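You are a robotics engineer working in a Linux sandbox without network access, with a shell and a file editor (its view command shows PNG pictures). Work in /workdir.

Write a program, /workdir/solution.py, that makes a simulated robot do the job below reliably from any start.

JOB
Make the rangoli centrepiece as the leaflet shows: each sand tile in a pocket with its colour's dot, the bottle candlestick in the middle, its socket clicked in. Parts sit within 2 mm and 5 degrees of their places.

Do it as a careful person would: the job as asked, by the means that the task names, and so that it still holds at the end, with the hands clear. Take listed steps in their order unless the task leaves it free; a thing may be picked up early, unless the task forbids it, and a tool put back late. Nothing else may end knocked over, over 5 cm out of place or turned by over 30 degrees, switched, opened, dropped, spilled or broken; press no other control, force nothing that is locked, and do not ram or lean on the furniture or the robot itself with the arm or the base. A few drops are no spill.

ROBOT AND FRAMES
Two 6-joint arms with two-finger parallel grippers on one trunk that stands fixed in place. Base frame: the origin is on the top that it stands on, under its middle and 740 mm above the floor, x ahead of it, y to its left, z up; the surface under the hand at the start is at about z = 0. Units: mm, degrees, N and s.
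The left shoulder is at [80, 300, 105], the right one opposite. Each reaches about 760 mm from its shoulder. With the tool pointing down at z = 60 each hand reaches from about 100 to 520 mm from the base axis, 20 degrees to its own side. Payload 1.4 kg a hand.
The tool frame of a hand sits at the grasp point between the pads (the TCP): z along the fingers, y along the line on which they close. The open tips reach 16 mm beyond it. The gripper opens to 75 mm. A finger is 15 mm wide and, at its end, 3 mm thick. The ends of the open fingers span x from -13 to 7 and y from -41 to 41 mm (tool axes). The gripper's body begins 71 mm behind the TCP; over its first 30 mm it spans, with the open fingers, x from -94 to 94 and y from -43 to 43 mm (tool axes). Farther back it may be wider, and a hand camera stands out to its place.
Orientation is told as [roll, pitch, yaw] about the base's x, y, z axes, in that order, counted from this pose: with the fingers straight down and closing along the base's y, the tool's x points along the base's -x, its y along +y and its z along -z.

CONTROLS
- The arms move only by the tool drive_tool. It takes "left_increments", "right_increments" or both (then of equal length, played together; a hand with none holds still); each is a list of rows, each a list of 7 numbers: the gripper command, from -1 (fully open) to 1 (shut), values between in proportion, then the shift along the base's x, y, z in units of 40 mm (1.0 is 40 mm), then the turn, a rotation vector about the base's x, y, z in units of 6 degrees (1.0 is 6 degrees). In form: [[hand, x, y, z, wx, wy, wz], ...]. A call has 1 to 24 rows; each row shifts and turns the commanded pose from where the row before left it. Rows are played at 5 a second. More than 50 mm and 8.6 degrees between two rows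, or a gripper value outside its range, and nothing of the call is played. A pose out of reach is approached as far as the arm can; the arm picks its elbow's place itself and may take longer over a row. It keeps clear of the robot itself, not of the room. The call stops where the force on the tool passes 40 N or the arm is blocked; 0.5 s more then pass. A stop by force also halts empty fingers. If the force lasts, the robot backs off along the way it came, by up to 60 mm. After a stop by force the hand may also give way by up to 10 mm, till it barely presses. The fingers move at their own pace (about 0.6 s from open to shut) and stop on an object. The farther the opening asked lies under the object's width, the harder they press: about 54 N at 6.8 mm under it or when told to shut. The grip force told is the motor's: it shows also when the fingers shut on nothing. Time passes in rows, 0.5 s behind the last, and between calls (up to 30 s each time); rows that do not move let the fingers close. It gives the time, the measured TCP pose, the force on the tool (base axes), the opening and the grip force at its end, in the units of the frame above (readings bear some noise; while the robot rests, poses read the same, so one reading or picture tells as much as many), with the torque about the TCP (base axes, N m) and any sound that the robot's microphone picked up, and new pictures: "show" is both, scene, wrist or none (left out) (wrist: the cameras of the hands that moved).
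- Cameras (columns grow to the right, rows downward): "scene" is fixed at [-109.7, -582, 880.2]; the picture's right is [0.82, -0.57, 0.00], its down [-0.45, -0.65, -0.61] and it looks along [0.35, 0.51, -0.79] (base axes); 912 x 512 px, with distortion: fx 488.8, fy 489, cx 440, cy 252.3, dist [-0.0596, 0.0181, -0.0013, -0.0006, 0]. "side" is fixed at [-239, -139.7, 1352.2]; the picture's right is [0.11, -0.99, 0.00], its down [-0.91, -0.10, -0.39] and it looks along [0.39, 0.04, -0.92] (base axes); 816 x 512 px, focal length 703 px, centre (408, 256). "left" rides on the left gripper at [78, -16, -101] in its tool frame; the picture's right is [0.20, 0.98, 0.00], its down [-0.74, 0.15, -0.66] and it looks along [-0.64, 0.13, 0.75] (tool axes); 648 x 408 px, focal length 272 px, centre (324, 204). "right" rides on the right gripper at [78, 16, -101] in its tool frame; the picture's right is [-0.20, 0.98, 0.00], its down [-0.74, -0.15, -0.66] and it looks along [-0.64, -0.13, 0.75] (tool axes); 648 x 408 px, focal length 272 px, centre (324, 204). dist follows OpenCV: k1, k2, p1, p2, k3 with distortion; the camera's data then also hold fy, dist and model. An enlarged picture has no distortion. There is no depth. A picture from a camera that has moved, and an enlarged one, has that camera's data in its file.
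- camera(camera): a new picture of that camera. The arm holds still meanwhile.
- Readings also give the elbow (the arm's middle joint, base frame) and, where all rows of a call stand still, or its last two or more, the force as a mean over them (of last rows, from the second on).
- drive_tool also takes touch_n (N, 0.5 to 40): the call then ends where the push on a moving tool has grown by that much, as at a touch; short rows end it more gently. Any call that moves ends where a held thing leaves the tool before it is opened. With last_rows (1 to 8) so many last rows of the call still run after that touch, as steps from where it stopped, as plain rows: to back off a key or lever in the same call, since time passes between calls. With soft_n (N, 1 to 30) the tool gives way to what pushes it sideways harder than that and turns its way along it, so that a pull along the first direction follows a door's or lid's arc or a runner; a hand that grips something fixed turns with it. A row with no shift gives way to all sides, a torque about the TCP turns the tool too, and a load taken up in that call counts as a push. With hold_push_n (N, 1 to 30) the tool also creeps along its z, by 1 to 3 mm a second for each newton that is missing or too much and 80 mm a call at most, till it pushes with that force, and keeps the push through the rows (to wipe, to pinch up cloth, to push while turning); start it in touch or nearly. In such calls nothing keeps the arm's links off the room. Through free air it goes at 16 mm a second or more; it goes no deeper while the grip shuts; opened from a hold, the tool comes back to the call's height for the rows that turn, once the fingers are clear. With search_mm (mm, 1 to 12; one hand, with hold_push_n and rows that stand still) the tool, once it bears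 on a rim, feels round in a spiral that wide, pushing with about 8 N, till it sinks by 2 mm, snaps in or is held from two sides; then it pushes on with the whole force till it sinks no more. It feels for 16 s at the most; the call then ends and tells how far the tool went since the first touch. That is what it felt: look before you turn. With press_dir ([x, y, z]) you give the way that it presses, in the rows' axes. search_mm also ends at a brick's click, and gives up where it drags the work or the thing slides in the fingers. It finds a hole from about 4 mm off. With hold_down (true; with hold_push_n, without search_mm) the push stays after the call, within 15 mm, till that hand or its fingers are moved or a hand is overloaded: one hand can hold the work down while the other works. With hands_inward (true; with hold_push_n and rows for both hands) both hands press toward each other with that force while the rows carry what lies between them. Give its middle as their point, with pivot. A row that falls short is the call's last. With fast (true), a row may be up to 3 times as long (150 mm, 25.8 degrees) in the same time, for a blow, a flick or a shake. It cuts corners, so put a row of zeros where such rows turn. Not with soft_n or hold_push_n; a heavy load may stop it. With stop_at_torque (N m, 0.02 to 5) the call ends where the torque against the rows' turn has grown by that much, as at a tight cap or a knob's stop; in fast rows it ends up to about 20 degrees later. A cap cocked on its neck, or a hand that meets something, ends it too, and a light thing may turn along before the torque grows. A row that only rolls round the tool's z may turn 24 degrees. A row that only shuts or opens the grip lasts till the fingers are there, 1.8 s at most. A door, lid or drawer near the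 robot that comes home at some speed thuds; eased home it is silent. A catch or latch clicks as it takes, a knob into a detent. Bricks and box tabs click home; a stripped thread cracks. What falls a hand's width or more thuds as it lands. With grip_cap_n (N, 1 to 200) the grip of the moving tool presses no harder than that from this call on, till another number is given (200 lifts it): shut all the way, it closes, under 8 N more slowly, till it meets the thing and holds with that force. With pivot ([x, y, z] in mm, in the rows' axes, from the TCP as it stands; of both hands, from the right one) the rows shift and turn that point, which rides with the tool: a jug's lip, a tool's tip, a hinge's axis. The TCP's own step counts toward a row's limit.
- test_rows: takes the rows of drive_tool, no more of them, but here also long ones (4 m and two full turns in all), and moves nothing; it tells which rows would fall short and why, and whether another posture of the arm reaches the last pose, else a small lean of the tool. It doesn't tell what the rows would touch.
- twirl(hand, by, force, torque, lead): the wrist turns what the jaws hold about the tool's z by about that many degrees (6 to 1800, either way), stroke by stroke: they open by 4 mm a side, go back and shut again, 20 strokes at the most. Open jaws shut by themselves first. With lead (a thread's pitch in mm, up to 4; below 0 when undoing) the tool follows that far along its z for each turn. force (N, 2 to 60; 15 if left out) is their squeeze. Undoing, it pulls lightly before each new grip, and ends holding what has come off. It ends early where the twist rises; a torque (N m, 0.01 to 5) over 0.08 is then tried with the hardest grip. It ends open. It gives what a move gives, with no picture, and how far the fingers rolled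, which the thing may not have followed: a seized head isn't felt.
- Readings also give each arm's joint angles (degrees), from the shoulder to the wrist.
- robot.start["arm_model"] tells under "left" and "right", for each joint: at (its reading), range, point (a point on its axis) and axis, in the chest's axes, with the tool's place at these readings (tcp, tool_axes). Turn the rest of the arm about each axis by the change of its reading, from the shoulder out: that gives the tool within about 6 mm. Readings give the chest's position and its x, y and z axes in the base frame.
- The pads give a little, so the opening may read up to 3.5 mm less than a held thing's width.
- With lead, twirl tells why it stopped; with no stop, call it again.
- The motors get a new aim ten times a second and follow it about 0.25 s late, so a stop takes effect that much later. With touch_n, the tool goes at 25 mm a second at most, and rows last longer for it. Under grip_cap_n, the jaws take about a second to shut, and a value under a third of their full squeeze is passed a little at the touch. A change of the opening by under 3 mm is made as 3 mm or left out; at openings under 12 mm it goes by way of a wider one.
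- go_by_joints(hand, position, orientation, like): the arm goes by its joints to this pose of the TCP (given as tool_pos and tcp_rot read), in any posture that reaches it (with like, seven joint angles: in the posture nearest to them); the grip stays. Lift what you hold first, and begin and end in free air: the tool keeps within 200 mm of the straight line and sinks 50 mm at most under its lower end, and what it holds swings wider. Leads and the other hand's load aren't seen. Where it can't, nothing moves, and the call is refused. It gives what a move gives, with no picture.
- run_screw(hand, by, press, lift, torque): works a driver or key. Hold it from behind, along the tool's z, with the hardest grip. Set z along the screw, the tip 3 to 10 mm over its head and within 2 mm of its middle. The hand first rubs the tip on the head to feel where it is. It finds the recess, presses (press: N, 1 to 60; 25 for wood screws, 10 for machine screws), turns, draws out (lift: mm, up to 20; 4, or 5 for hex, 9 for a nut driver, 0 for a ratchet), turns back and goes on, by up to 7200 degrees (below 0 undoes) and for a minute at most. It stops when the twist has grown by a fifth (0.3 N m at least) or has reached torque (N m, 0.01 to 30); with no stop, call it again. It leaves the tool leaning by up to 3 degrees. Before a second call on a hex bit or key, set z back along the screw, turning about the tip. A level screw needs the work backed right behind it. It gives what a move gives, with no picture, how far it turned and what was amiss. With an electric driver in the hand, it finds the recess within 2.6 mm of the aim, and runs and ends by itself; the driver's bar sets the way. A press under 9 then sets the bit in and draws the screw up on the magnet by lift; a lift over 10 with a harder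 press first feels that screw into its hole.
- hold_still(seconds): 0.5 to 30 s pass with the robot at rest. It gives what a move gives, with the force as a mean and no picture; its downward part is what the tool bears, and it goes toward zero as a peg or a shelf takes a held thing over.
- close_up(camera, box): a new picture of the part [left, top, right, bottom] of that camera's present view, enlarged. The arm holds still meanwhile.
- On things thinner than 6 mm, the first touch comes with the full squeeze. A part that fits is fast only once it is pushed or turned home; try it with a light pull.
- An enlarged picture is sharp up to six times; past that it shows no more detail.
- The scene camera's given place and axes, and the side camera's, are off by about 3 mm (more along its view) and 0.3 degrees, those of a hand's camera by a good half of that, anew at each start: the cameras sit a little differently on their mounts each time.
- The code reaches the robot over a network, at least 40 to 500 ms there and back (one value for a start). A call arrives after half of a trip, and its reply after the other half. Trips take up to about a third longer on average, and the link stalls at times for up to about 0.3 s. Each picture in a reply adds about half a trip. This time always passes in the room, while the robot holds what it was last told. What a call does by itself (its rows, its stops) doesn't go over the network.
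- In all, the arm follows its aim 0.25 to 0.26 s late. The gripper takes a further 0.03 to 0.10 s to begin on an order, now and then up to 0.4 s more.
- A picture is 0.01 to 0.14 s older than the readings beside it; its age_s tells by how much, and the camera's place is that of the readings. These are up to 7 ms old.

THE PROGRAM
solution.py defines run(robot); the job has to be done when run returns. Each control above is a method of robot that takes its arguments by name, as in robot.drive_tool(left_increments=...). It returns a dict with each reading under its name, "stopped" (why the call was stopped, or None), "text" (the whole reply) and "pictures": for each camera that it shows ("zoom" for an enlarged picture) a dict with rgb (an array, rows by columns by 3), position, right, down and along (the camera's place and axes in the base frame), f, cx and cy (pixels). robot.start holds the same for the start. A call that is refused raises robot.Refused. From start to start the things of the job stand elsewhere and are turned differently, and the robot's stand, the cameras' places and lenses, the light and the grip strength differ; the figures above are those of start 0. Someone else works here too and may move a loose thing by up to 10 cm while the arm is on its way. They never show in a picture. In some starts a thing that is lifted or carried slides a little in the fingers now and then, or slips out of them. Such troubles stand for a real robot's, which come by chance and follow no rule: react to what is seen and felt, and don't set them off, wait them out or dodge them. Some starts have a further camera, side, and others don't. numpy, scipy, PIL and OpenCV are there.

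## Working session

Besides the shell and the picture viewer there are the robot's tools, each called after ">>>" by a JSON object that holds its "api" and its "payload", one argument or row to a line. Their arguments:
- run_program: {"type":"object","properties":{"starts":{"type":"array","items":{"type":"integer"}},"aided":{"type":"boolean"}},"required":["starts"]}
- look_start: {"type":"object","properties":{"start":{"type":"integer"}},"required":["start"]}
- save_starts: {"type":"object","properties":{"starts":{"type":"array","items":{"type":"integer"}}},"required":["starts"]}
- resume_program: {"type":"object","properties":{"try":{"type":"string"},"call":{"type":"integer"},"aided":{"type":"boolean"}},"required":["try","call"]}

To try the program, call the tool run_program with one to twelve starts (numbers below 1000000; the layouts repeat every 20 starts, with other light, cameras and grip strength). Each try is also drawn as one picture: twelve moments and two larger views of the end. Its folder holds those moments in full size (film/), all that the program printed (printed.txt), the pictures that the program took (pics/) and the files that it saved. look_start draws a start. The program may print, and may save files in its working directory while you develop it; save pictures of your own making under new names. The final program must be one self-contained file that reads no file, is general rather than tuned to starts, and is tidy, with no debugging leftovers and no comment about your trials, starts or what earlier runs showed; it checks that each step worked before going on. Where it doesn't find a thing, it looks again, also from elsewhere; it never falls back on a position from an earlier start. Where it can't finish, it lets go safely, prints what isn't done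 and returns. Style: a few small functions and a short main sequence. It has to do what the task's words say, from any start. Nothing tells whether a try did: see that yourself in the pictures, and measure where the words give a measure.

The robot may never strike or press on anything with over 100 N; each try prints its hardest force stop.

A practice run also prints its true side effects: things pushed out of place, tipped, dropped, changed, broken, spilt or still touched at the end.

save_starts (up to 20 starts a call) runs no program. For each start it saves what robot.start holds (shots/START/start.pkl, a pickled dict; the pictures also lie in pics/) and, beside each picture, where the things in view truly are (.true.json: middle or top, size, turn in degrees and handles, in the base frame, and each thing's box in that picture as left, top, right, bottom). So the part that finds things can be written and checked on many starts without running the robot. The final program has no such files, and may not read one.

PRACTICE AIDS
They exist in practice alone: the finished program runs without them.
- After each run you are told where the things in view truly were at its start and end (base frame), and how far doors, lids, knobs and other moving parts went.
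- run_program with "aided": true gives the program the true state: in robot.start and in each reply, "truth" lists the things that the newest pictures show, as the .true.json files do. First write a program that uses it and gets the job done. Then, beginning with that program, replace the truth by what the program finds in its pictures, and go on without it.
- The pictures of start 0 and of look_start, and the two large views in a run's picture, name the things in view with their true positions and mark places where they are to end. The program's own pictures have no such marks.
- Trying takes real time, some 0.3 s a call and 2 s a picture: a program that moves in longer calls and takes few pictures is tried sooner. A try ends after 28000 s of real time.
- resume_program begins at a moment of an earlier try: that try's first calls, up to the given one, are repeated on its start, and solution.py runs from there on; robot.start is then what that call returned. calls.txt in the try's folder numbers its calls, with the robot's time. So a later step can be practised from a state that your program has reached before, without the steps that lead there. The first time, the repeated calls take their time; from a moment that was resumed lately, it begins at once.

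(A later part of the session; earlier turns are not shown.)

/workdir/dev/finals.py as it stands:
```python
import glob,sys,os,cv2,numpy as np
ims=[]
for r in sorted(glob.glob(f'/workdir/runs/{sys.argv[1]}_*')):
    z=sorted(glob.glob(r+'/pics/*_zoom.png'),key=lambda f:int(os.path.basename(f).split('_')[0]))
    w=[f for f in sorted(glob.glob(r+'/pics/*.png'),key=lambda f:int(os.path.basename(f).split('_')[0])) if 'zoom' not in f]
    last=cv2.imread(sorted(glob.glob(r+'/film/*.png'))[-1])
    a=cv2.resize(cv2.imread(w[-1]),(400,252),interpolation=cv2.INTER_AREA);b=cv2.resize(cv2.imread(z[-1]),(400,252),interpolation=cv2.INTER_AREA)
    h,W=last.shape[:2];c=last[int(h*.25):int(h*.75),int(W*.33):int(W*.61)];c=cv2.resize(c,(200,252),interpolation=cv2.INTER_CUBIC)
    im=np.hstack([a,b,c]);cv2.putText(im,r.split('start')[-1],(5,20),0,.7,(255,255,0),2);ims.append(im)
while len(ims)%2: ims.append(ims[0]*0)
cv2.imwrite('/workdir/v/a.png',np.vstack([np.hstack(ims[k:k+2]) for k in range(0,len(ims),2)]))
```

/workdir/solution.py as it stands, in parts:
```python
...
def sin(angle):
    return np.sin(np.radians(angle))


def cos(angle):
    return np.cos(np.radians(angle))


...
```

>>> {"api": "run_program", "payload": {
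  "starts": [30006,30000,50046,40010,40011,40012,40013,40014,40015,40016,40018,40019]
}}

```text
start 30006: the program ran to its end; ended at 1068 s after 613 calls; force stops 0; side effects: none; picture: runs/049_start30006/film.png
truly, at the start (base frame, mm): rangoli slate middle [288.0, -57.0, 10.0], turned -96.0 degrees; red petal tile middle [259.0, 264.0, 15.0], turned -10.0 degrees; yellow petal tile middle [338.0, 190.0, 15.0], turned 6.0 degrees; red petal tile middle [443.0, 258.0, 15.0], turned 7.0 degrees; yellow petal tile middle [255.0, 148.0, 15.0], turned 174.0 degrees; red petal tile middle [353.0, 319.0, 15.0], turned 7.0 degrees; yellow petal tile middle [457.0, 124.0, 15.0], turned 6.0 degrees; blue diamond tile middle [332.0, 128.0, 15.0], turned 148.0 degrees; white diamond tile middle [261.0, 322.0, 15.0], turned 4.0 degrees; blue diamond tile middle [441.0, 200.0, 15.0], turned 4.0 degrees; white diamond tile middle [257.0, 206.0, 15.0], turned 1.0 degrees; blue diamond tile middle [351.0, 261.0, 15.0], turned 4.0 degrees; white diamond tile middle [445.0, 316.0, 15.0], turned -6.0 degrees; striped stubby bottle middle [341.0, -342.0, 81.0], turned 90.0 degrees; orange neck ring middle [245.0, -301.0, 12.0], turned -33.0 degrees; drip dish middle [473.0, -371.0, 6.0], turned 128.0 degrees
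truly, at the end (base frame, mm): rangoli slate middle [288.0, -57.0, 10.0], turned -96.0 degrees; red petal tile middle [260.0, 6.0, 23.0], turned 114.0 degrees; yellow petal tile middle [329.0, 0.0, 23.0], turned 54.0 degrees; red petal tile middle [248.0, -114.0, 23.0], turned -125.0 degrees; yellow petal tile middle [219.0, -50.0, 23.0], turned 174.0 degrees; red petal tile middle [358.0, -64.0, 23.0], turned -5.0 degrees; yellow petal tile middle [317.0, -121.0, 23.0], turned -66.0 degrees; blue diamond tile middle [279.0, -152.0, 23.0], turned 85.0 degrees; white diamond tile middle [202.0, -96.0, 23.0], turned -155.0 degrees; blue diamond tile middle [375.0, -18.0, 23.0], turned 24.0 degrees; white diamond tile middle [298.0, 37.0, 23.0], turned -96.0 degrees; blue diamond tile middle [211.0, -2.0, 23.0], turned -36.0 degrees; white diamond tile middle [366.0, -113.0, 23.0], turned -36.0 degrees; striped stubby bottle middle [289.0, -58.0, 89.0], turned 159.0 degrees; orange neck ring middle [287.0, -57.0, 128.0], turned -10.0 degrees; drip dish middle [289.0, -58.0, 174.0], turned -165.0 degrees
Trouble: something has been moved
Trouble: the dish is not seen in its place
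Trouble: the candle is not seen in its place

start 30000: the program ran to its end; ended at 976 s after 582 calls; force stops 0; side effects: none; picture: runs/049_start30000/film.png
truly, at the start (base frame, mm): rangoli slate middle [241.0, -96.0, 10.0], turned 93.0 degrees; red petal tile middle [257.0, 219.0, 15.0], turned -8.0 degrees; yellow petal tile middle [336.0, 154.0, 15.0], turned 28.0 degrees; red petal tile middle [441.0, 219.0, 15.0], turned 9.0 degrees; yellow petal tile middle [288.0, 96.0, 15.0], turned -10.0 degrees; red petal tile middle [320.0, 281.0, 15.0], turned -29.0 degrees; yellow petal tile middle [441.0, 103.0, 15.0], turned -8.0 degrees; blue diamond tile middle [362.0, 92.0, 15.0], turned 179.0 degrees; white diamond tile middle [189.0, 199.0, 9.0], turned 113.0 degrees; blue diamond tile middle [441.0, 161.0, 15.0], turned 6.0 degrees; white diamond tile middle [257.0, 161.0, 15.0], turned 3.0 degrees; blue diamond tile middle [179.0, 269.0, 9.0], turned -105.0 degrees; white diamond tile middle [419.0, 271.0, 15.0], turned -8.0 degrees; striped stubby bottle middle [344.0, -362.0, 81.0], turned -106.0 degrees; orange neck ring middle [471.0, -424.0, 6.0], turned -1.0 degrees; drip dish middle [224.0, -480.0, 12.0], turned 138.0 degrees
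truly, at the end (base frame, mm): rangoli slate middle [241.0, -96.0, 10.0], turned 93.0 degrees; red petal tile middle [171.0, -101.0, 23.0], turned -177.0 degrees; yellow petal tile middle [203.0, -38.0, 23.0], turned 123.0 degrees; red petal tile middle [280.0, -155.0, 23.0], turned -57.0 degrees; yellow petal tile middle [209.0, -159.0, 23.0], turned -117.0 degrees; red petal tile middle [273.0, -34.0, 23.0], turned 63.0 degrees; yellow petal tile middle [311.0, -93.0, 23.0], turned 4.0 degrees; blue diamond tile middle [326.0, -140.0, 23.0], turned 153.0 degrees; white diamond tile middle [246.0, -191.0, 23.0], turned -87.0 degrees; blue diamond tile middle [236.0, -1.0, 23.0], turned -87.0 degrees; white diamond tile middle [157.0, -54.0, 23.0], turned -27.0 degrees; blue diamond tile middle [162.0, -148.0, 23.0], turned -147.0 degrees; white diamond tile middle [321.0, -44.0, 23.0], turned -147.0 degrees; striped stubby bottle middle [241.0, -97.0, 89.0], turned -42.0 degrees; orange neck ring middle [241.0, -97.0, 128.0], turned 64.0 degrees; drip dish middle [242.0, -97.0, 174.0], turned -159.0 degrees
Trouble: the white diamond cannot be made out in the fingers

start 50046: the program ran to its end; ended at 1196 s after 624 calls; force stops 0; side effects: none; picture: runs/049_start50046/film.png
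truly, at the start (base frame, mm): rangoli slate middle [288.0, -57.0, 10.0], turned -96.0 degrees; red petal tile middle [259.0, 264.0, 15.0], turned -10.0 degrees; yellow petal tile middle [338.0, 190.0, 15.0], turned 6.0 degrees; red petal tile middle [443.0, 258.0, 15.0], turned 7.0 degrees; yellow petal tile middle [255.0, 148.0, 15.0], turned 174.0 degrees; red petal tile middle [353.0, 319.0, 15.0], turned 7.0 degrees; yellow petal tile middle [457.0, 124.0, 15.0], turned 6.0 degrees; blue diamond tile middle [332.0, 128.0, 15.0], turned 148.0 degrees; white diamond tile middle [261.0, 322.0, 15.0], turned 4.0 degrees; blue diamond tile middle [441.0, 200.0, 15.0], turned 4.0 degrees; white diamond tile middle [257.0, 206.0, 15.0], turned 1.0 degrees; blue diamond tile middle [351.0, 261.0, 15.0], turned 4.0 degrees; white diamond tile middle [445.0, 316.0, 15.0], turned -6.0 degrees; striped stubby bottle middle [341.0, -342.0, 81.0], turned 90.0 degrees; orange neck ring middle [245.0, -301.0, 12.0], turned -33.0 degrees; drip dish middle [473.0, -371.0, 6.0], turned 128.0 degrees
truly, at the end (base frame, mm): rangoli slate middle [288.0, -57.0, 10.0], turned -96.0 degrees; red petal tile middle [358.0, -64.0, 23.0], turned -6.0 degrees; yellow petal tile middle [317.0, -121.0, 23.0], turned -65.0 degrees; red petal tile middle [259.0, 6.0, 23.0], turned 115.0 degrees; yellow petal tile middle [329.0, 0.0, 23.0], turned 54.0 degrees; red petal tile middle [248.0, -114.0, 23.0], turned -125.0 degrees; yellow petal tile middle [218.0, -51.0, 23.0], turned 174.0 degrees; blue diamond tile middle [279.0, -151.0, 23.0], turned 84.0 degrees; white diamond tile middle [202.0, -96.0, 23.0], turned -156.0 degrees; blue diamond tile middle [375.0, -18.0, 23.0], turned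 24.0 degrees; white diamond tile middle [297.0, 38.0, 23.0], turned 84.0 degrees; blue diamond tile middle [211.0, -2.0, 23.0], turned -36.0 degrees; white diamond tile middle [365.0, -112.0, 23.0], turned -35.0 degrees; striped stubby bottle middle [288.0, -57.0, 89.0], turned 158.0 degrees; orange neck ring middle [288.0, -56.0, 128.0], turned 48.0 degrees; drip dish middle [288.0, -56.0, 174.0], turned -164.0 degrees
Trouble: the white diamond is not where it was

start 40010: the program ran to its end; ended at 1135 s after 602 calls; force stops 0; side effects: none; picture: runs/049_start40010/film.png
truly, at the start (base frame, mm): rangoli slate middle [266.0, -120.0, 10.0], turned 4.0 degrees; red petal tile middle [263.0, 264.0, 15.0], turned -45.0 degrees; yellow petal tile middle [321.0, 169.0, 15.0], turned 19.0 degrees; red petal tile middle [454.0, -6.0, 9.0], turned 34.0 degrees; yellow petal tile middle [257.0, 103.0, 15.0], turned 176.0 degrees; red petal tile middle [349.0, 277.0, 15.0], turned 9.0 degrees; yellow petal tile middle [418.0, 97.0, 15.0], turned 135.0 degrees; blue diamond tile middle [317.0, 93.0, 15.0], turned 102.0 degrees; white diamond tile middle [478.0, 212.0, 15.0], turned 132.0 degrees; blue diamond tile middle [441.0, 161.0, 15.0], turned 6.0 degrees; white diamond tile middle [190.0, 248.0, 9.0], turned 93.0 degrees; blue diamond tile middle [349.0, 219.0, 15.0], turned 6.0 degrees; white diamond tile middle [441.0, 277.0, 15.0], turned -4.0 degrees; striped stubby bottle middle [369.0, -364.0, 81.0], turned -99.0 degrees; orange neck ring middle [222.0, -322.0, 12.0], turned -93.0 degrees; drip dish middle [306.0, -472.0, 12.0], turned 90.0 degrees
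truly, at the end (base frame, mm): rangoli slate middle [266.0, -120.0, 10.0], turned 4.0 degrees; red petal tile middle [209.0, -159.0, 23.0], turned -146.0 degrees; yellow petal tile middle [272.0, -189.0, 23.0], turned -86.0 degrees; red petal tile middle [262.0, -49.0, 23.0], turned 94.0 degrees; yellow petal tile middle [204.0, -89.0, 23.0], turned 154.0 degrees; red petal tile middle [330.0, -150.0, 23.0], turned -26.0 degrees; yellow petal tile middle [325.0, -80.0, 23.0], turned 34.0 degrees; blue diamond tile middle [225.0, -204.0, 23.0], turned 64.0 degrees; white diamond tile middle [320.0, -199.0, 23.0], turned 124.0 degrees; blue diamond tile middle [361.0, -113.0, 23.0], turned 4.0 degrees; white diamond tile middle [172.0, -126.0, 23.0], turned 4.0 degrees; blue diamond tile middle [214.0, -41.0, 23.0], turned -56.0 degrees; white diamond tile middle [308.0, -34.0, 23.0], turned 63.0 degrees; striped stubby bottle middle [267.0, -120.0, 89.0], turned -48.0 degrees; orange neck ring middle [267.0, -119.0, 128.0], turned 33.0 degrees; drip dish middle [268.0, -120.0, 174.0], turned 156.0 degrees
Trouble: something has been moved

start 40011: the program ran to its end; ended at 973 s after 563 calls; force stops 0; side effects: none; picture: runs/049_start40011/film.png
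truly, at the start (base frame, mm): rangoli slate middle [227.0, -99.0, 10.0], turned -91.0 degrees; red petal tile middle [215.0, 222.0, 15.0], turned -10.0 degrees; yellow petal tile middle [305.0, 161.0, 15.0], turned 170.0 degrees; red petal tile middle [399.0, 215.0, 15.0], turned 7.0 degrees; yellow petal tile middle [217.0, 128.0, 15.0], turned 47.0 degrees; red petal tile middle [309.0, 277.0, 15.0], turned 7.0 degrees; yellow petal tile middle [422.0, 81.0, 15.0], turned 11.0 degrees; blue diamond tile middle [332.0, 108.0, 15.0], turned 33.0 degrees; white diamond tile middle [217.0, 280.0, 15.0], turned 4.0 degrees; blue diamond tile middle [371.0, 167.0, 15.0], turned -163.0 degrees; white diamond tile middle [141.0, 170.0, 9.0], turned -96.0 degrees; blue diamond tile middle [307.0, 219.0, 15.0], turned 4.0 degrees; white diamond tile middle [401.0, 273.0, 15.0], turned -6.0 degrees; striped stubby bottle middle [309.0, -346.0, 81.0], turned -91.0 degrees; orange neck ring middle [157.0, -345.0, 12.0], turned 165.0 degrees; drip dish middle [232.0, -476.0, 12.0], turned 52.0 degrees
truly, at the end (base frame, mm): rangoli slate middle [227.0, -99.0, 10.0], turned -91.0 degrees; red petal tile middle [193.0, -38.0, 23.0], turned 119.0 degrees; yellow petal tile middle [157.0, -98.0, 23.0], turned 179.0 degrees; red petal tile middle [190.0, -159.0, 23.0], turned -121.0 degrees; yellow petal tile middle [263.0, -39.0, 23.0], turned 59.0 degrees; red petal tile middle [297.0, -101.0, 23.0], turned -2.0 degrees; yellow petal tile middle [261.0, -161.0, 23.0], turned -61.0 degrees; blue diamond tile middle [225.0, -195.0, 23.0], turned 89.0 degrees; white diamond tile middle [229.0, -4.0, 23.0], turned -91.0 degrees; blue diamond tile middle [146.0, -49.0,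 23.0], turned 149.0 degrees; white diamond tile middle [308.0, -149.0, 23.0], turned -31.0 degrees; blue diamond tile middle [310.0, -53.0, 23.0], turned -152.0 degrees; white diamond tile middle [144.0, -144.0, 23.0], turned 29.0 degrees; striped stubby bottle middle [227.0, -99.0, 89.0], turned -31.0 degrees; orange neck ring middle [227.0, -99.0, 128.0], turned -16.0 degrees; drip dish middle [228.0, -99.0, 174.0], turned 171.0 degrees

start 40012: the program ran to its end; ended at 1232 s after 588 calls; force stops 0; side effects: none; picture: runs/049_start40012/film.png
truly, at the start (base frame, mm): rangoli slate middle [275.0, -105.0, 10.0], turned -90.0 degrees; red petal tile middle [298.0, 202.0, 15.0], turned -136.0 degrees; yellow petal tile middle [149.0, 3.0, 9.0], turned -108.0 degrees; red petal tile middle [372.0, 223.0, 15.0], turned -99.0 degrees; yellow petal tile middle [237.0, 94.0, 15.0], turned 136.0 degrees; red petal tile middle [303.0, 283.0, 15.0], turned 8.0 degrees; yellow petal tile middle [392.0, 108.0, 15.0], turned -9.0 degrees; blue diamond tile middle [305.0, 99.0, 15.0], turned 30.0 degrees; white diamond tile middle [443.0, 19.0, 9.0], turned 27.0 degrees; blue diamond tile middle [430.0, 174.0, 15.0], turned -52.0 degrees; white diamond tile middle [428.0, 231.0, 15.0], turned -143.0 degrees; blue diamond tile middle [223.0, 163.0, 15.0], turned 131.0 degrees; white diamond tile middle [438.0, 285.0, 15.0], turned -92.0 degrees; striped stubby bottle middle [304.0, -336.0, 81.0], turned -84.0 degrees; orange neck ring middle [435.0, -312.0, 6.0], turned 157.0 degrees; drip dish middle [222.0, -459.0, 12.0], turned 99.0 degrees
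truly, at the end (base frame, mm): rangoli slate middle [275.0, -105.0, 10.0], turned -90.0 degrees; red petal tile middle [240.0, -45.0, 23.0], turned 120.0 degrees; yellow petal tile middle [205.0, -105.0, 23.0], turned 180.0 degrees; red petal tile middle [345.0, -105.0, 23.0], turned 0.0 degrees; yellow petal tile middle [310.0, -44.0, 23.0], turned 60.0 degrees; red petal tile middle [240.0, -165.0, 23.0], turned -120.0 degrees; yellow petal tile middle [310.0, -166.0, 23.0], turned -60.0 degrees; blue diamond tile middle [357.0, -57.0, 23.0], turned 30.0 degrees; white diamond tile middle [275.0, -10.0, 23.0], turned 90.0 degrees; blue diamond tile middle [275.0, -200.0, 23.0], turned -90.0 degrees; white diamond tile middle [358.0, -153.0, 23.0], turned 150.0 degrees; blue diamond tile middle [193.0, -57.0, 23.0], turned 150.0 degrees; white diamond tile middle [192.0, -153.0, 23.0], turned -150.0 degrees; striped stubby bottle middle [276.0, -105.0, 89.0], turned -40.0 degrees; orange neck ring middle [276.0, -105.0, 128.0], turned -159.0 degrees; drip dish middle [276.0, -105.0, 174.0], turned -157.0 degrees

start 40013: the program ran to its end; ended at 1042 s after 629 calls; force stops 0; side effects: none; picture: runs/049_start40013/film.png
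truly, at the start (base frame, mm): rangoli slate middle [300.0, -73.0, 10.0], turned -87.0 degrees; red petal tile middle [257.0, 269.0, 15.0], turned -8.0 degrees; yellow petal tile middle [349.0, 211.0, 15.0], turned 172.0 degrees; red petal tile middle [441.0, 269.0, 15.0], turned 9.0 degrees; yellow petal tile middle [257.0, 153.0, 15.0], turned 176.0 degrees; red petal tile middle [349.0, 327.0, 15.0], turned 9.0 degrees; yellow petal tile middle [441.0, 153.0, 15.0], turned -8.0 degrees; blue diamond tile middle [326.0, 127.0, 15.0], turned 154.0 degrees; white diamond tile middle [257.0, 327.0, 15.0], turned 6.0 degrees; blue diamond tile middle [441.0, 211.0, 15.0], turned 6.0 degrees; white diamond tile middle [190.0, 247.0, 9.0], turned 45.0 degrees; blue diamond tile middle [349.0, 269.0, 15.0], turned 6.0 degrees; white diamond tile middle [441.0, 327.0, 15.0], turned -4.0 degrees; striped stubby bottle middle [385.0, -275.0, 81.0], turned -90.0 degrees; orange neck ring middle [319.0, -254.0, 12.0], turned 174.0 degrees; drip dish middle [241.0, -305.0, 12.0], turned -150.0 degrees
truly, at the end (base frame, mm): rangoli slate middle [300.0, -73.0, 10.0], turned -87.0 degrees; red petal tile middle [370.0, -69.0, 23.0], turned 3.0 degrees; yellow petal tile middle [332.0, -11.0, 23.0], turned 63.0 degrees; red petal tile middle [262.0, -14.0, 23.0], turned 123.0 degrees; yellow petal tile middle [231.0, -77.0, 23.0], turned -177.0 degrees; red petal tile middle [269.0, -135.0, 23.0], turned -116.0 degrees; yellow petal tile middle [339.0, -132.0, 23.0], turned -57.0 degrees; blue diamond tile middle [305.0, -167.0, 23.0], turned 93.0 degrees; white diamond tile middle [295.0, 23.0, 23.0], turned -87.0 degrees; blue diamond tile middle [380.0, -21.0, 23.0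], turned 33.0 degrees; white diamond tile middle [384.0, -116.0, 23.0], turned -27.0 degrees; blue diamond tile middle [216.0, -30.0, 23.0], turned -27.0 degrees; white diamond tile middle [221.0, -124.0, 23.0], turned -147.0 degrees; striped stubby bottle middle [301.0, -73.0, 89.0], turned -40.0 degrees; orange neck ring middle [301.0, -73.0, 128.0], turned 150.0 degrees; drip dish middle [301.0, -73.0, 174.0], turned -71.0 degrees

start 40014: the program ran to its end; ended at 1340 s after 619 calls; force stops 0; side effects: none; picture: runs/049_start40014/film.png
truly, at the start (base frame, mm): rangoli slate middle [298.0, -108.0, 10.0], turned 9.0 degrees; red petal tile middle [257.0, 219.0, 15.0], turned -8.0 degrees; yellow petal tile middle [349.0, 161.0, 15.0], turned 172.0 degrees; red petal tile middle [409.0, 279.0, 15.0], turned 9.0 degrees; yellow petal tile middle [228.0, 101.0, 15.0], turned -115.0 degrees; red petal tile middle [322.0, 277.0, 15.0], turned -156.0 degrees; yellow petal tile middle [444.0, 86.0, 15.0], turned 152.0 degrees; blue diamond tile middle [349.0, 103.0, 15.0], turned 3.0 degrees; white diamond tile middle [192.0, 228.0, 9.0], turned -82.0 degrees; blue diamond tile middle [413.0, 188.0, 15.0], turned -133.0 degrees; white diamond tile middle [257.0, 161.0, 15.0], turned 3.0 degrees; blue diamond tile middle [326.0, 226.0, 15.0], turned -179.0 degrees; white diamond tile middle [518.0, 201.0, 9.0], turned 68.0 degrees; striped stubby bottle middle [355.0, -351.0, 81.0], turned -88.0 degrees; orange neck ring middle [307.0, -482.0, 12.0], turned -23.0 degrees; drip dish middle [211.0, -447.0, 12.0], turned -134.0 degrees
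truly, at the end (base frame, mm): rangoli slate middle [298.0, -108.0, 10.0], turned 9.0 degrees; red petal tile middle [244.0, -152.0, 23.0], turned -141.0 degrees; yellow petal tile middle [233.0, -82.0, 23.0], turned 159.0 degrees; red petal tile middle [364.0, -133.0, 23.0], turned -21.0 degrees; yellow petal tile middle [309.0, -176.0, 23.0], turned -81.0 degrees; red petal tile middle [287.0, -39.0, 23.0], turned 99.0 degrees; yellow petal tile middle [352.0, -63.0, 23.0], turned 39.0 degrees; blue diamond tile middle [238.0, -34.0, 23.0], turned -50.0 degrees; white diamond tile middle [204.0, -123.0, 23.0], turned -171.0 degrees; blue diamond tile middle [265.0, -197.0, 23.0], turned -111.0 degrees; white diamond tile middle [332.0, -19.0, 23.0], turned 69.0 degrees; blue diamond tile middle [393.0, -92.0, 23.0], turned -171.0 degrees; white diamond tile middle [359.0, -182.0, 23.0], turned -50.0 degrees; striped stubby bottle middle [299.0, -107.0, 89.0], turned -36.0 degrees; orange neck ring middle [299.0, -107.0, 128.0], turned 135.0 degrees; drip dish middle [299.0, -107.0, 174.0], turned -96.0 degrees
Trouble: the white diamond is not where it was
Trouble: the white diamond is not where it was

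start 40015: the program ran to its end; ended at 1405 s after 758 calls; force stops 0; side effects: none; picture: runs/049_start40015/film.png
truly, at the start (base frame, mm): rangoli slate middle [290.0, -108.0, 10.0], turned 7.0 degrees; red petal tile middle [257.0, 219.0, 15.0], turned -8.0 degrees; yellow petal tile middle [349.0, 161.0, 15.0], turned 172.0 degrees; red petal tile middle [441.0, 219.0, 15.0], turned 9.0 degrees; yellow petal tile middle [257.0, 103.0, 15.0], turned 176.0 degrees; red petal tile middle [349.0, 277.0, 15.0], turned 9.0 degrees; yellow petal tile middle [472.0, 156.0, 15.0], turned -76.0 degrees; blue diamond tile middle [360.0, 78.0, 15.0], turned 41.0 degrees; white diamond tile middle [257.0, 277.0, 15.0], turned 6.0 degrees; blue diamond tile middle [492.0, 18.0, 9.0], turned 48.0 degrees; white diamond tile middle [193.0, 79.0, 9.0], turned -124.0 degrees; blue diamond tile middle [349.0, 219.0, 15.0], turned 6.0 degrees; white diamond tile middle [441.0, 277.0, 15.0], turned -4.0 degrees; striped stubby bottle middle [352.0, -360.0, 81.0], turned -104.0 degrees; orange neck ring middle [262.0, -361.0, 12.0], turned -127.0 degrees; drip dish middle [251.0, -461.0, 12.0], turned -40.0 degrees
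truly, at the end (base frame, mm): rangoli slate middle [290.0, -108.0, 10.0], turned 7.0 degrees; red petal tile middle [233.0, -150.0, 23.0], turned -143.0 degrees; yellow petal tile middle [226.0, -80.0, 23.0], turned 157.0 degrees; red petal tile middle [354.0, -136.0, 23.0], turned -24.0 degrees; yellow petal tile middle [346.0, -67.0, 23.0], turned 37.0 degrees; red petal tile middle [282.0, -38.0, 23.0], turned 97.0 degrees; yellow petal tile middle [298.0, -178.0, 23.0], turned -84.0 degrees; blue diamond tile middle [384.0, -98.0, 23.0], turned 6.0 degrees; white diamond tile middle [328.0, -21.0, 23.0], turned -113.0 degrees; blue diamond tile middle [252.0, -195.0, 23.0], turned 66.0 degrees; white diamond tile middle [347.0, -185.0, 23.0], turned 126.0 degrees; blue diamond tile middle [234.0, -32.0, 23.0], turned -53.0 degrees; white diamond tile middle [196.0, -119.0, 23.0], turned -174.0 degrees; striped stubby bottle middle [290.0, -109.0, 89.0], turned -51.0 degrees; orange neck ring middle [291.0, -108.0, 128.0], turned -43.0 degrees; drip dish middle [291.0, -108.0, 174.0], turned 73.0 degrees
Trouble: something has been moved

start 40016: the program ran to its end; ended at 956 s after 562 calls; force stops 0; side effects: none; picture: runs/049_start40016/film.png
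truly, at the start (base frame, mm): rangoli slate middle [325.0, -105.0, 10.0], turned -90.0 degrees; red petal tile middle [257.0, 219.0, 15.0], turned -8.0 degrees; yellow petal tile middle [349.0, 161.0, 15.0], turned 172.0 degrees; red petal tile middle [472.0, 236.0, 15.0], turned -163.0 degrees; yellow petal tile middle [282.0, 103.0, 15.0], turned -176.0 degrees; red petal tile middle [396.0, 285.0, 15.0], turned -153.0 degrees; yellow petal tile middle [441.0, 103.0, 15.0], turned -8.0 degrees; blue diamond tile middle [361.0, 45.0, 9.0], turned 2.0 degrees; white diamond tile middle [257.0, 277.0, 15.0], turned 6.0 degrees; blue diamond tile middle [445.0, 171.0, 15.0], turned -169.0 degrees; white diamond tile middle [381.0, 107.0, 15.0], turned -106.0 degrees; blue diamond tile middle [349.0, 219.0, 15.0], turned 6.0 degrees; white diamond tile middle [484.0, -1.0, 9.0], turned 103.0 degrees; striped stubby bottle middle [350.0, -348.0, 81.0], turned -78.0 degrees; orange neck ring middle [231.0, -367.0, 12.0], turned -78.0 degrees; drip dish middle [239.0, -484.0, 12.0], turned 172.0 degrees
truly, at the end (base frame, mm): rangoli slate middle [325.0, -105.0, 10.0], turned -90.0 degrees; red petal tile middle [395.0, -105.0, 23.0], turned 0.0 degrees; yellow petal tile middle [256.0, -105.0, 23.0], turned -180.0 degrees; red petal tile middle [290.0, -165.0, 23.0], turned -120.0 degrees; yellow petal tile middle [360.0, -44.0, 23.0], turned 60.0 degrees; red petal tile middle [290.0, -45.0, 23.0], turned 120.0 degrees; yellow petal tile middle [360.0, -166.0, 23.0], turned -60.0 degrees; blue diamond tile middle [325.0, -201.0, 23.0], turned -90.0 degrees; white diamond tile middle [325.0, -10.0, 23.0], turned -90.0 degrees; blue diamond tile middle [408.0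, -57.0, 23.0], turned -150.0 degrees; white diamond tile middle [243.0, -152.0, 23.0], turned -150.0 degrees; blue diamond tile middle [243.0, -58.0, 23.0], turned -30.0 degrees; white diamond tile middle [407.0, -153.0, 23.0], turned -30.0 degrees; striped stubby bottle middle [325.0, -105.0, 89.0], turned -33.0 degrees; orange neck ring middle [325.0, -105.0, 128.0], turned 12.0 degrees; drip dish middle [326.0, -105.0, 174.0], turned -160.0 degrees

start 40018: the program ran to its end; ended at 1013 s after 586 calls; force stops 0; side effects: none; picture: runs/049_start40018/film.png
truly, at the start (base frame, mm): rangoli slate middle [236.0, -20.0, 10.0], turned 0.0 degrees; red petal tile middle [257.0, 319.0, 15.0], turned -8.0 degrees; yellow petal tile middle [349.0, 261.0, 15.0], turned 172.0 degrees; red petal tile middle [441.0, 319.0, 15.0], turned 9.0 degrees; yellow petal tile middle [258.0, 183.0, 15.0], turned 159.0 degrees; red petal tile middle [349.0, 377.0, 15.0], turned 9.0 degrees; yellow petal tile middle [441.0, 203.0, 15.0], turned -8.0 degrees; blue diamond tile middle [358.0, 190.0, 15.0], turned -112.0 degrees; white diamond tile middle [257.0, 377.0, 15.0], turned 6.0 degrees; blue diamond tile middle [441.0, 261.0, 15.0], turned 6.0 degrees; white diamond tile middle [192.0, 156.0, 9.0], turned 107.0 degrees; blue diamond tile middle [349.0, 319.0, 15.0], turned 6.0 degrees; white diamond tile middle [422.0, 376.0, 15.0], turned 176.0 degrees; striped stubby bottle middle [365.0, -251.0, 81.0], turned -101.0 degrees; orange neck ring middle [495.0, -343.0, 6.0], turned 171.0 degrees; drip dish middle [224.0, -272.0, 12.0], turned 58.0 degrees
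truly, at the end (base frame, mm): rangoli slate middle [236.0, -20.0, 10.0], turned 0.0 degrees; red petal tile middle [176.0, -55.0, 23.0], turned -150.0 degrees; yellow petal tile middle [176.0, 16.0, 23.0], turned 150.0 degrees; red petal tile middle [297.0, -56.0, 23.0], turned -30.0 degrees; yellow petal tile middle [236.0, -90.0, 23.0], turned -91.0 degrees; red petal tile middle [237.0, 50.0, 23.0], turned 90.0 degrees; yellow petal tile middle [298.0, 15.0, 23.0], turned 30.0 degrees; blue diamond tile middle [189.0, -101.0, 23.0], turned -121.0 degrees; white diamond tile middle [285.0, 62.0, 23.0], turned -120.0 degrees; blue diamond tile middle [190.0, 63.0, 23.0], turned -60.0 degrees; white diamond tile middle [283.0, -102.0, 23.0], turned 120.0 degrees; blue diamond tile middle [332.0, -21.0, 23.0], turned 1.0 degrees; white diamond tile middle [142.0, -19.0, 23.0], turned 180.0 degrees; striped stubby bottle middle [237.0, -20.0, 89.0], turned -55.0 degrees; orange neck ring middle [237.0, -21.0, 128.0], turned -129.0 degrees; drip dish middle [237.0, -21.0, 174.0], turned 148.0 degrees
Trouble: the candle does not sit right

start 40019: the program ran to its end; ended at 1259 s after 609 calls; force stops 0; side effects: none; picture: runs/049_start40019/film.png
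truly, at the start (base frame, mm): rangoli slate middle [314.0, 1.0, 10.0], turned -93.0 degrees; red petal tile middle [275.0, 326.0, 15.0], turned -137.0 degrees; yellow petal tile middle [353.0, 269.0, 15.0], turned 172.0 degrees; red petal tile middle [374.0, 215.0, 15.0], turned -7.0 degrees; yellow petal tile middle [262.0, 211.0, 15.0], turned 176.0 degrees; red petal tile middle [360.0, 378.0, 15.0], turned -161.0 degrees; yellow petal tile middle [446.0, 211.0, 15.0], turned -8.0 degrees; blue diamond tile middle [493.0, 117.0, 9.0], turned 96.0 degrees; white diamond tile middle [190.0, 356.0, 9.0], turned -118.0 degrees; blue diamond tile middle [445.0, 269.0, 15.0], turned 6.0 degrees; white diamond tile middle [261.0, 269.0, 15.0], turned 3.0 degrees; blue diamond tile middle [193.0, 222.0, 9.0], turned 92.0 degrees; white diamond tile middle [437.0, 393.0, 15.0], turned 161.0 degrees; striped stubby bottle middle [370.0, -245.0, 81.0], turned -104.0 degrees; orange neck ring middle [487.0, -265.0, 6.0], turned -3.0 degrees; drip dish middle [215.0, -278.0, 12.0], turned 41.0 degrees
truly, at the end (base frame, mm): rangoli slate middle [314.0, 1.0, 10.0], turned -93.0 degrees; red petal tile middle [383.0, -3.0, 23.0], turned -3.0 degrees; yellow petal tile middle [352.0, 60.0, 23.0], turned 57.0 degrees; red petal tile middle [275.0, -57.0, 23.0], turned -123.0 degrees; yellow petal tile middle [244.0, 5.0, 23.0], turned 177.0 degrees; red petal tile middle [282.0, 64.0, 23.0], turned 117.0 degrees; yellow petal tile middle [345.0, -61.0, 23.0], turned -63.0 degrees; blue diamond tile middle [308.0, -94.0, 23.0], turned 87.0 degrees; white diamond tile middle [393.0, -51.0, 23.0], turned 147.0 degrees; blue diamond tile middle [234.0, 54.0, 23.0], turned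 -33.0 degrees; white diamond tile middle [319.0, 97.0, 23.0], turned 87.0 degrees; blue diamond tile middle [398.0, 44.0, 23.0], turned 27.0 degrees; white diamond tile middle [229.0, -41.0, 23.0], turned 27.0 degrees; striped stubby bottle middle [314.0, 1.0, 89.0], turned -63.0 degrees; orange neck ring middle [314.0, 1.0, 128.0], turned 52.0 degrees; drip dish middle [315.0, 1.0, 174.0], turned 125.0 degrees
Trouble: something has been moved
```

```bash
cd /workdir; python dev/finals.py 049; cat > dev/t86.py <<'E'
import numpy as np
D={30006:"288 -57 -96|260 6 114,329 0 54,248 -114 -125,219 -50 174,358 -64 -5,317 -121 -66,279 -152 85,202 -96 -155,375 -18 24,298 37 -96,211 -2 -36,366 -113 -36|289 -58,287 -57,289 -58",
30000:"241 -96 93|171 -101 -177,203 -38 123,280 -155 -57,209 -159 -117,273 -34 63,311 -93 4,326 -140 153,246 -191 -87,236 -1 -87,157 -54 -27,162 -148 -147,321 -44 -147|241 -97,241 -97,242 -97",
50046:"288 -57 -96|358 -64 -6,317 -121 -65,259 6 115,329 0 54,248 -114 -125,218 -51 174,279 -151 84,202 -96 -156,375 -18 24,297 38 84,211 -2 -36,365 -112 -35|288 -57,288 -56,288 -56",
40010:"266 -120 4|209 -159 -146,272 -189 -86,262 -49 94,204 -89 154,330 -150 -26,325 -80 34,225 -204 64,320 -199 124,361 -113 4,172 -126 4,214 -41 -56,308 -34 63|267 -120,267 -119,268 -120",
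40011:"227 -99 -91|193 -38 119,157 -98 179,190 -159 -121,263 -39 59,297 -101 -2,261 -161 -61,225 -195 89,229 -4 -91,146 -49 149,308 -149 -31,310 -53 -152,144 -144 29|227 -99,227 -99,228 -99",
40012:"275 -105 -90|240 -45 120,205 -105 180,345 -105 0,310 -44 60,240 -165 -120,310 -166 -60,357 -57 30,275 -10 90,275 -200 -90,358 -153 150,193 -57 150,192 -153 -150|276 -105,276 -105,276 -105",
40013:"300 -73 -87|370 -69 3,332 -11 63,262 -14 123,231 -77 -177,269 -135 -116,339 -132 -57,305 -167 93,295 23 -87,380 -21 33,384 -116 -27,216 -30 -27,221 -124 -147|301 -73,301 -73,301 -73",
40014:"298 -108 9|244 -152 -141,233 -82 159,364 -133 -21,309 -176 -81,287 -39 99,352 -63 39,238 -34 -50,204 -123 -171,265 -197 -111,332 -19 69,393 -92 -171,359 -182 -50|299 -107,299 -107,299 -107",
40015:"290 -108 7|233 -150 -143,226 -80 157,354 -136 -24,346 -67 37,282 -38 97,298 -178 -84,384 -98 6,328 -21 -113,252 -195 66,347 -185 126,234 -32 -53,196 -119 -174|290 -109,291 -108,291 -108",
40016:"325 -105 -90|395 -105 0,256 -105 -180,290 -165 -120,360 -44 60,290 -45 120,360 -166 -60,325 -201 -90,325 -10 -90,408 -57 -150,243 -152 -150,243 -58 -30,407 -153 -30|325 -105,325 -105,326 -105",
40018:"236 -20 0|176 -55 -150,176 16 150,297 -56 -30,236 -90 -91,237 50 90,298 15 30,189 -101 -121,285 62 -120,190 63 -60,283 -102 120,332 -21 1,142 -19 180|237 -20,237 -21,237 -21",
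40019:"314 1 -93|383 -3 -3,352 60 57,275 -57 -123,244 5 177,282 64 117,345 -61 -63,308 -94 87,393 -51 147,234 54 -33,319 97 87,398 44 27,229 -41 27|314 1,314 1,315 1"}
from scipy.optimize import least_squares
for s,t in D.items():
    a,b,c=[np.array([[float(v) for v in r.split()] for r in p.split(',')]) for p in t.split('|')];a=a[0]
    ang=np.degrees(np.arctan2(*(b[:,1::-1]-a[1::-1]).T))-a[2];k=np.round(ang/30)*30;R=np.r_[[70]*6,[95]*6]
    f=lambda x:(x[:2]+R[:,None]*np.c_[np.cos(np.radians(k+x[2])),np.sin(np.radians(k+x[2]))]-b[:,:2])
    x=least_squares(lambda x:f(x).ravel(),a,bounds=(a-.5,a+.5)).x
    turn=np.abs((b[:,2]-k-x[2]+90)%180-90)
    print(s,'tiles',np.hypot(*f(x).T).max().round(1),'turn',turn.max().round(1),'bottle/ring/dish',np.hypot(*(c-x[:2]).T).round(1),'colours',[sorted(set(((k[i]%120)).astype(int))) for i in (np.s_[0:6:2],np.s_[1:6:2],np.s_[6::2],np.s_[7::2])] if s==30006 else '', {tuple(int(v) for v in set(k[i]%120)) for i in (np.s_[0:6:2],)},[tuple(int(v) for v in set(k[i]%120)) for i in (np.s_[1:6:2],np.s_[6::2],np.s_[7::2])])
E
python dev/t86.py | sed 's/colours.*{/{/'; cmp solution.py runs/049_start40019/solution.py && echo same
```

```text
30006 tiles 0.6 turn 0.7 bottle/ring/dish [0.9 1.5 0.9] {(90,)} [(30,), (0,), (60,)]
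30000 tiles 0.8 turn 0.9 bottle/ring/dish [0.6 0.6 0.9] {(90,)} [(30,), (0,), (60,)]
50046 tiles 0.8 turn 0.5 bottle/ring/dish [0.2 1.1 1.1] {(90,)} [(30,), (0,), (60,)]
40010 tiles 0.9 turn 1.0 bottle/ring/dish [0.7 0.7 1.6] {(90,)} [(30,), (0,), (60,)]
40011 tiles 0.9 turn 0.7 bottle/ring/dish [0.2 0.2 1.1] {(90,)} [(30,), (0,), (60,)]
40012 tiles 0.9 turn 0.0 bottle/ring/dish [1. 1. 1.] {(90,)} [(30,), (0,), (60,)]
40013 tiles 1.0 turn 1.0 bottle/ring/dish [0.7 0.7 0.7] {(90,)} [(30,), (0,), (60,)]
40014 tiles 1.0 turn 0.8 bottle/ring/dish [0.9 0.9 0.9] {(90,)} [(30,), (0,), (60,)]
40015 tiles 0.7 turn 0.5 bottle/ring/dish [0.7 1.  1. ] {(90,)} [(30,), (0,), (60,)]
40016 tiles 0.9 turn 0.0 bottle/ring/dish [0.2 0.2 0.8] {(90,)} [(30,), (0,), (60,)]
40018 tiles 1.0 turn 1.5 bottle/ring/dish [0.5 1.3 1.3] {(90,)} [(30,), (0,), (60,)]
40019 tiles 0.7 turn 0.3 bottle/ring/dish [0.7 0.7 1.6] {(90,)} [(30,), (0,), (60,)]
same
```

View /workdir/v/a.png

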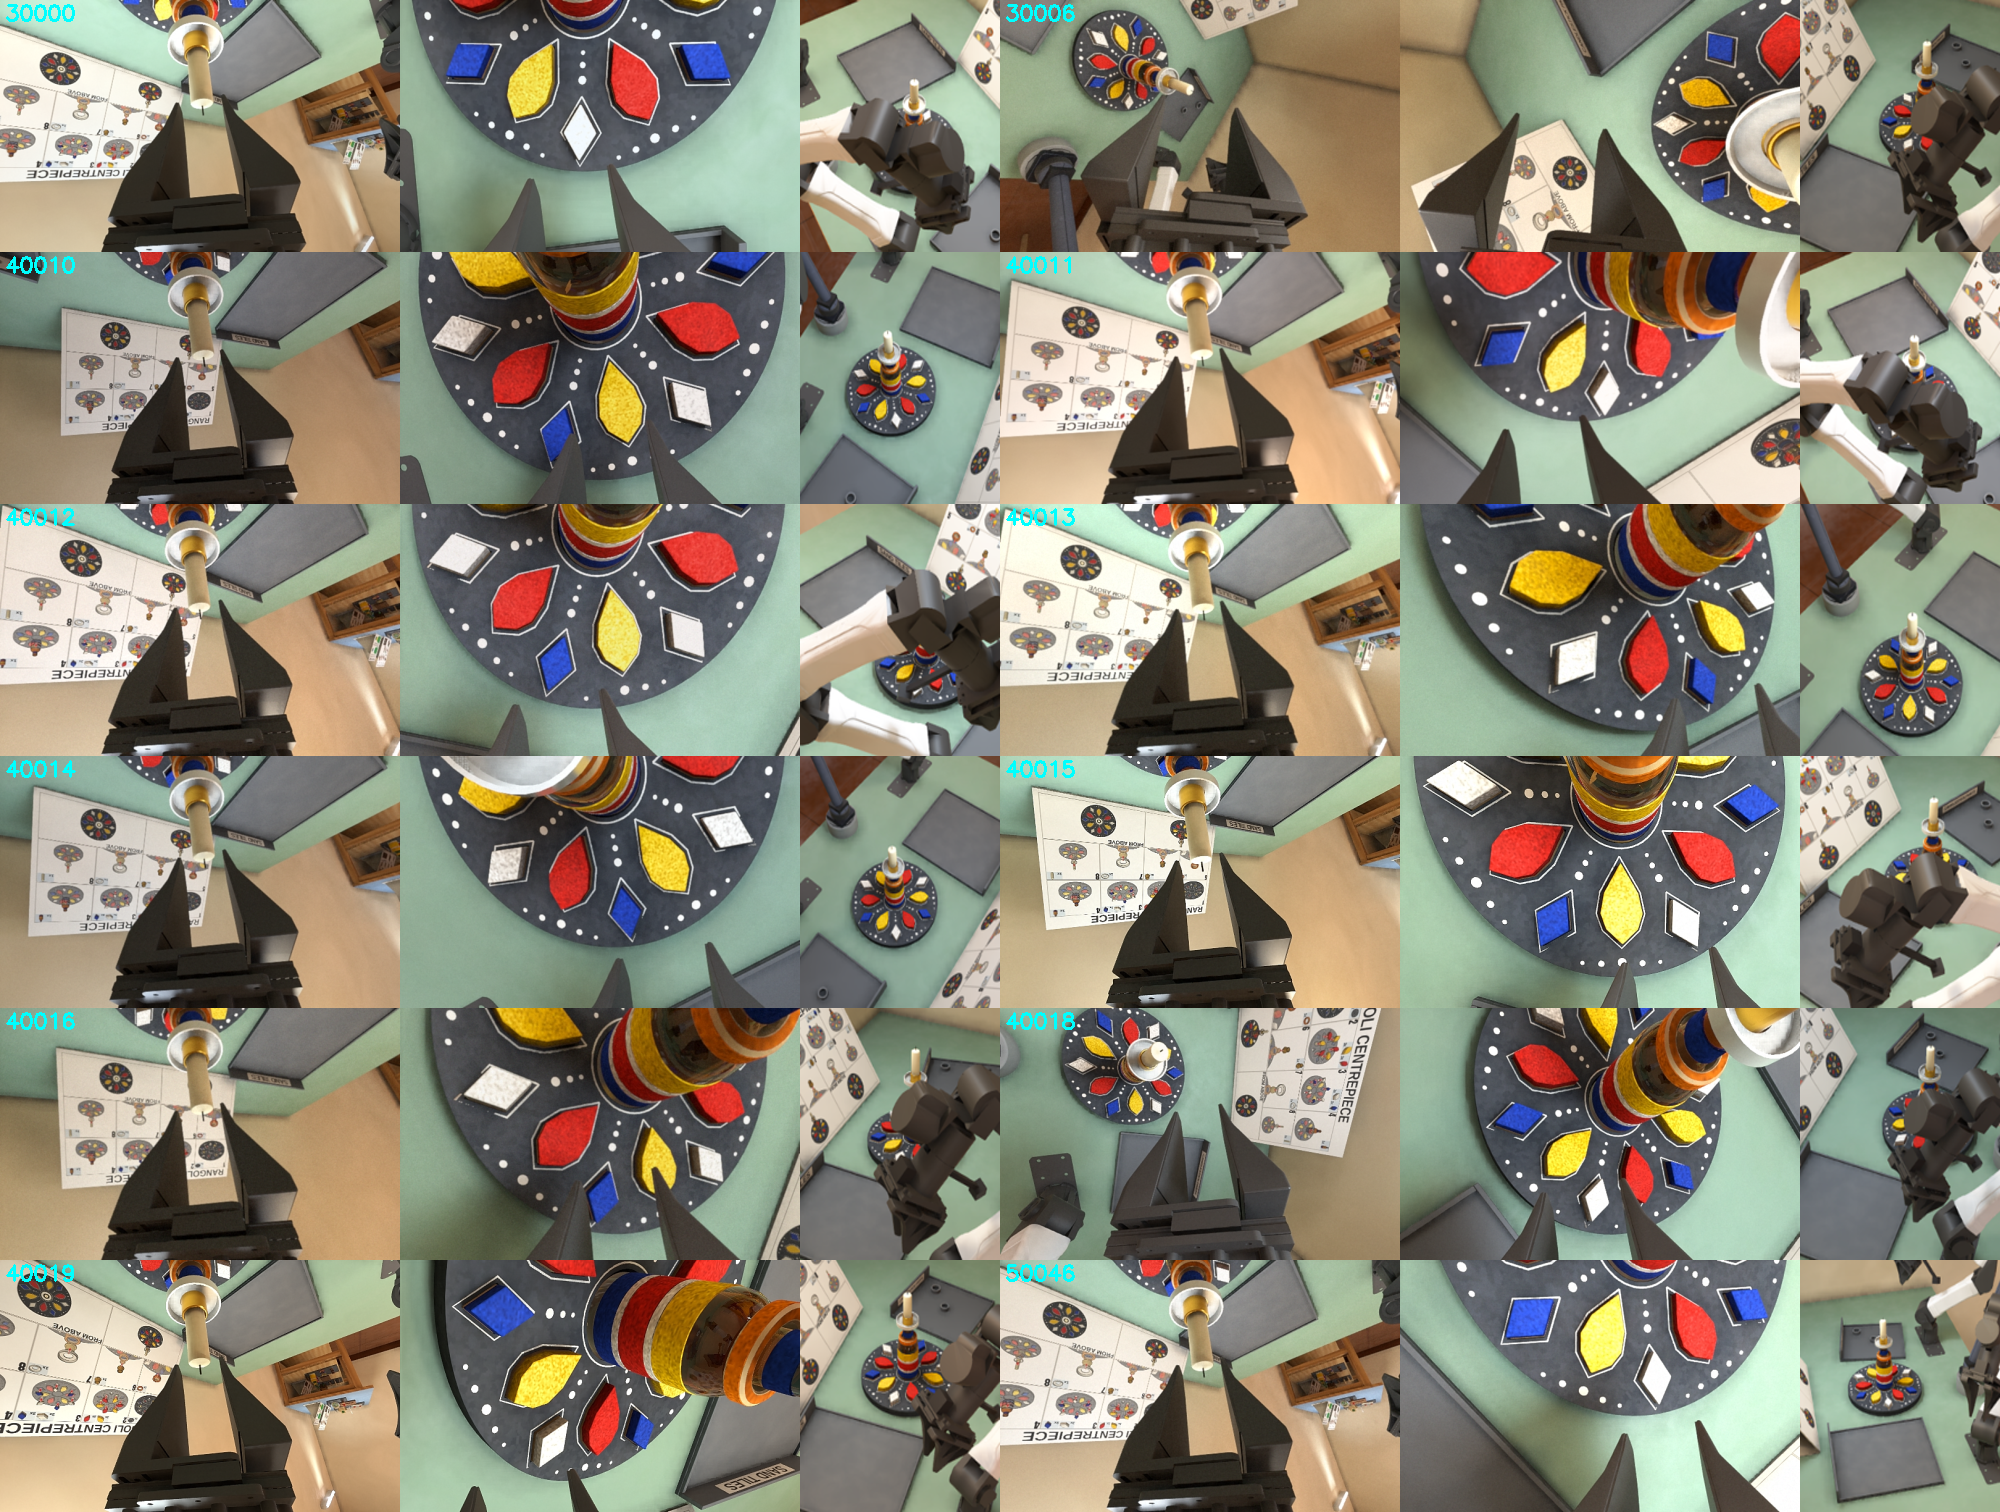

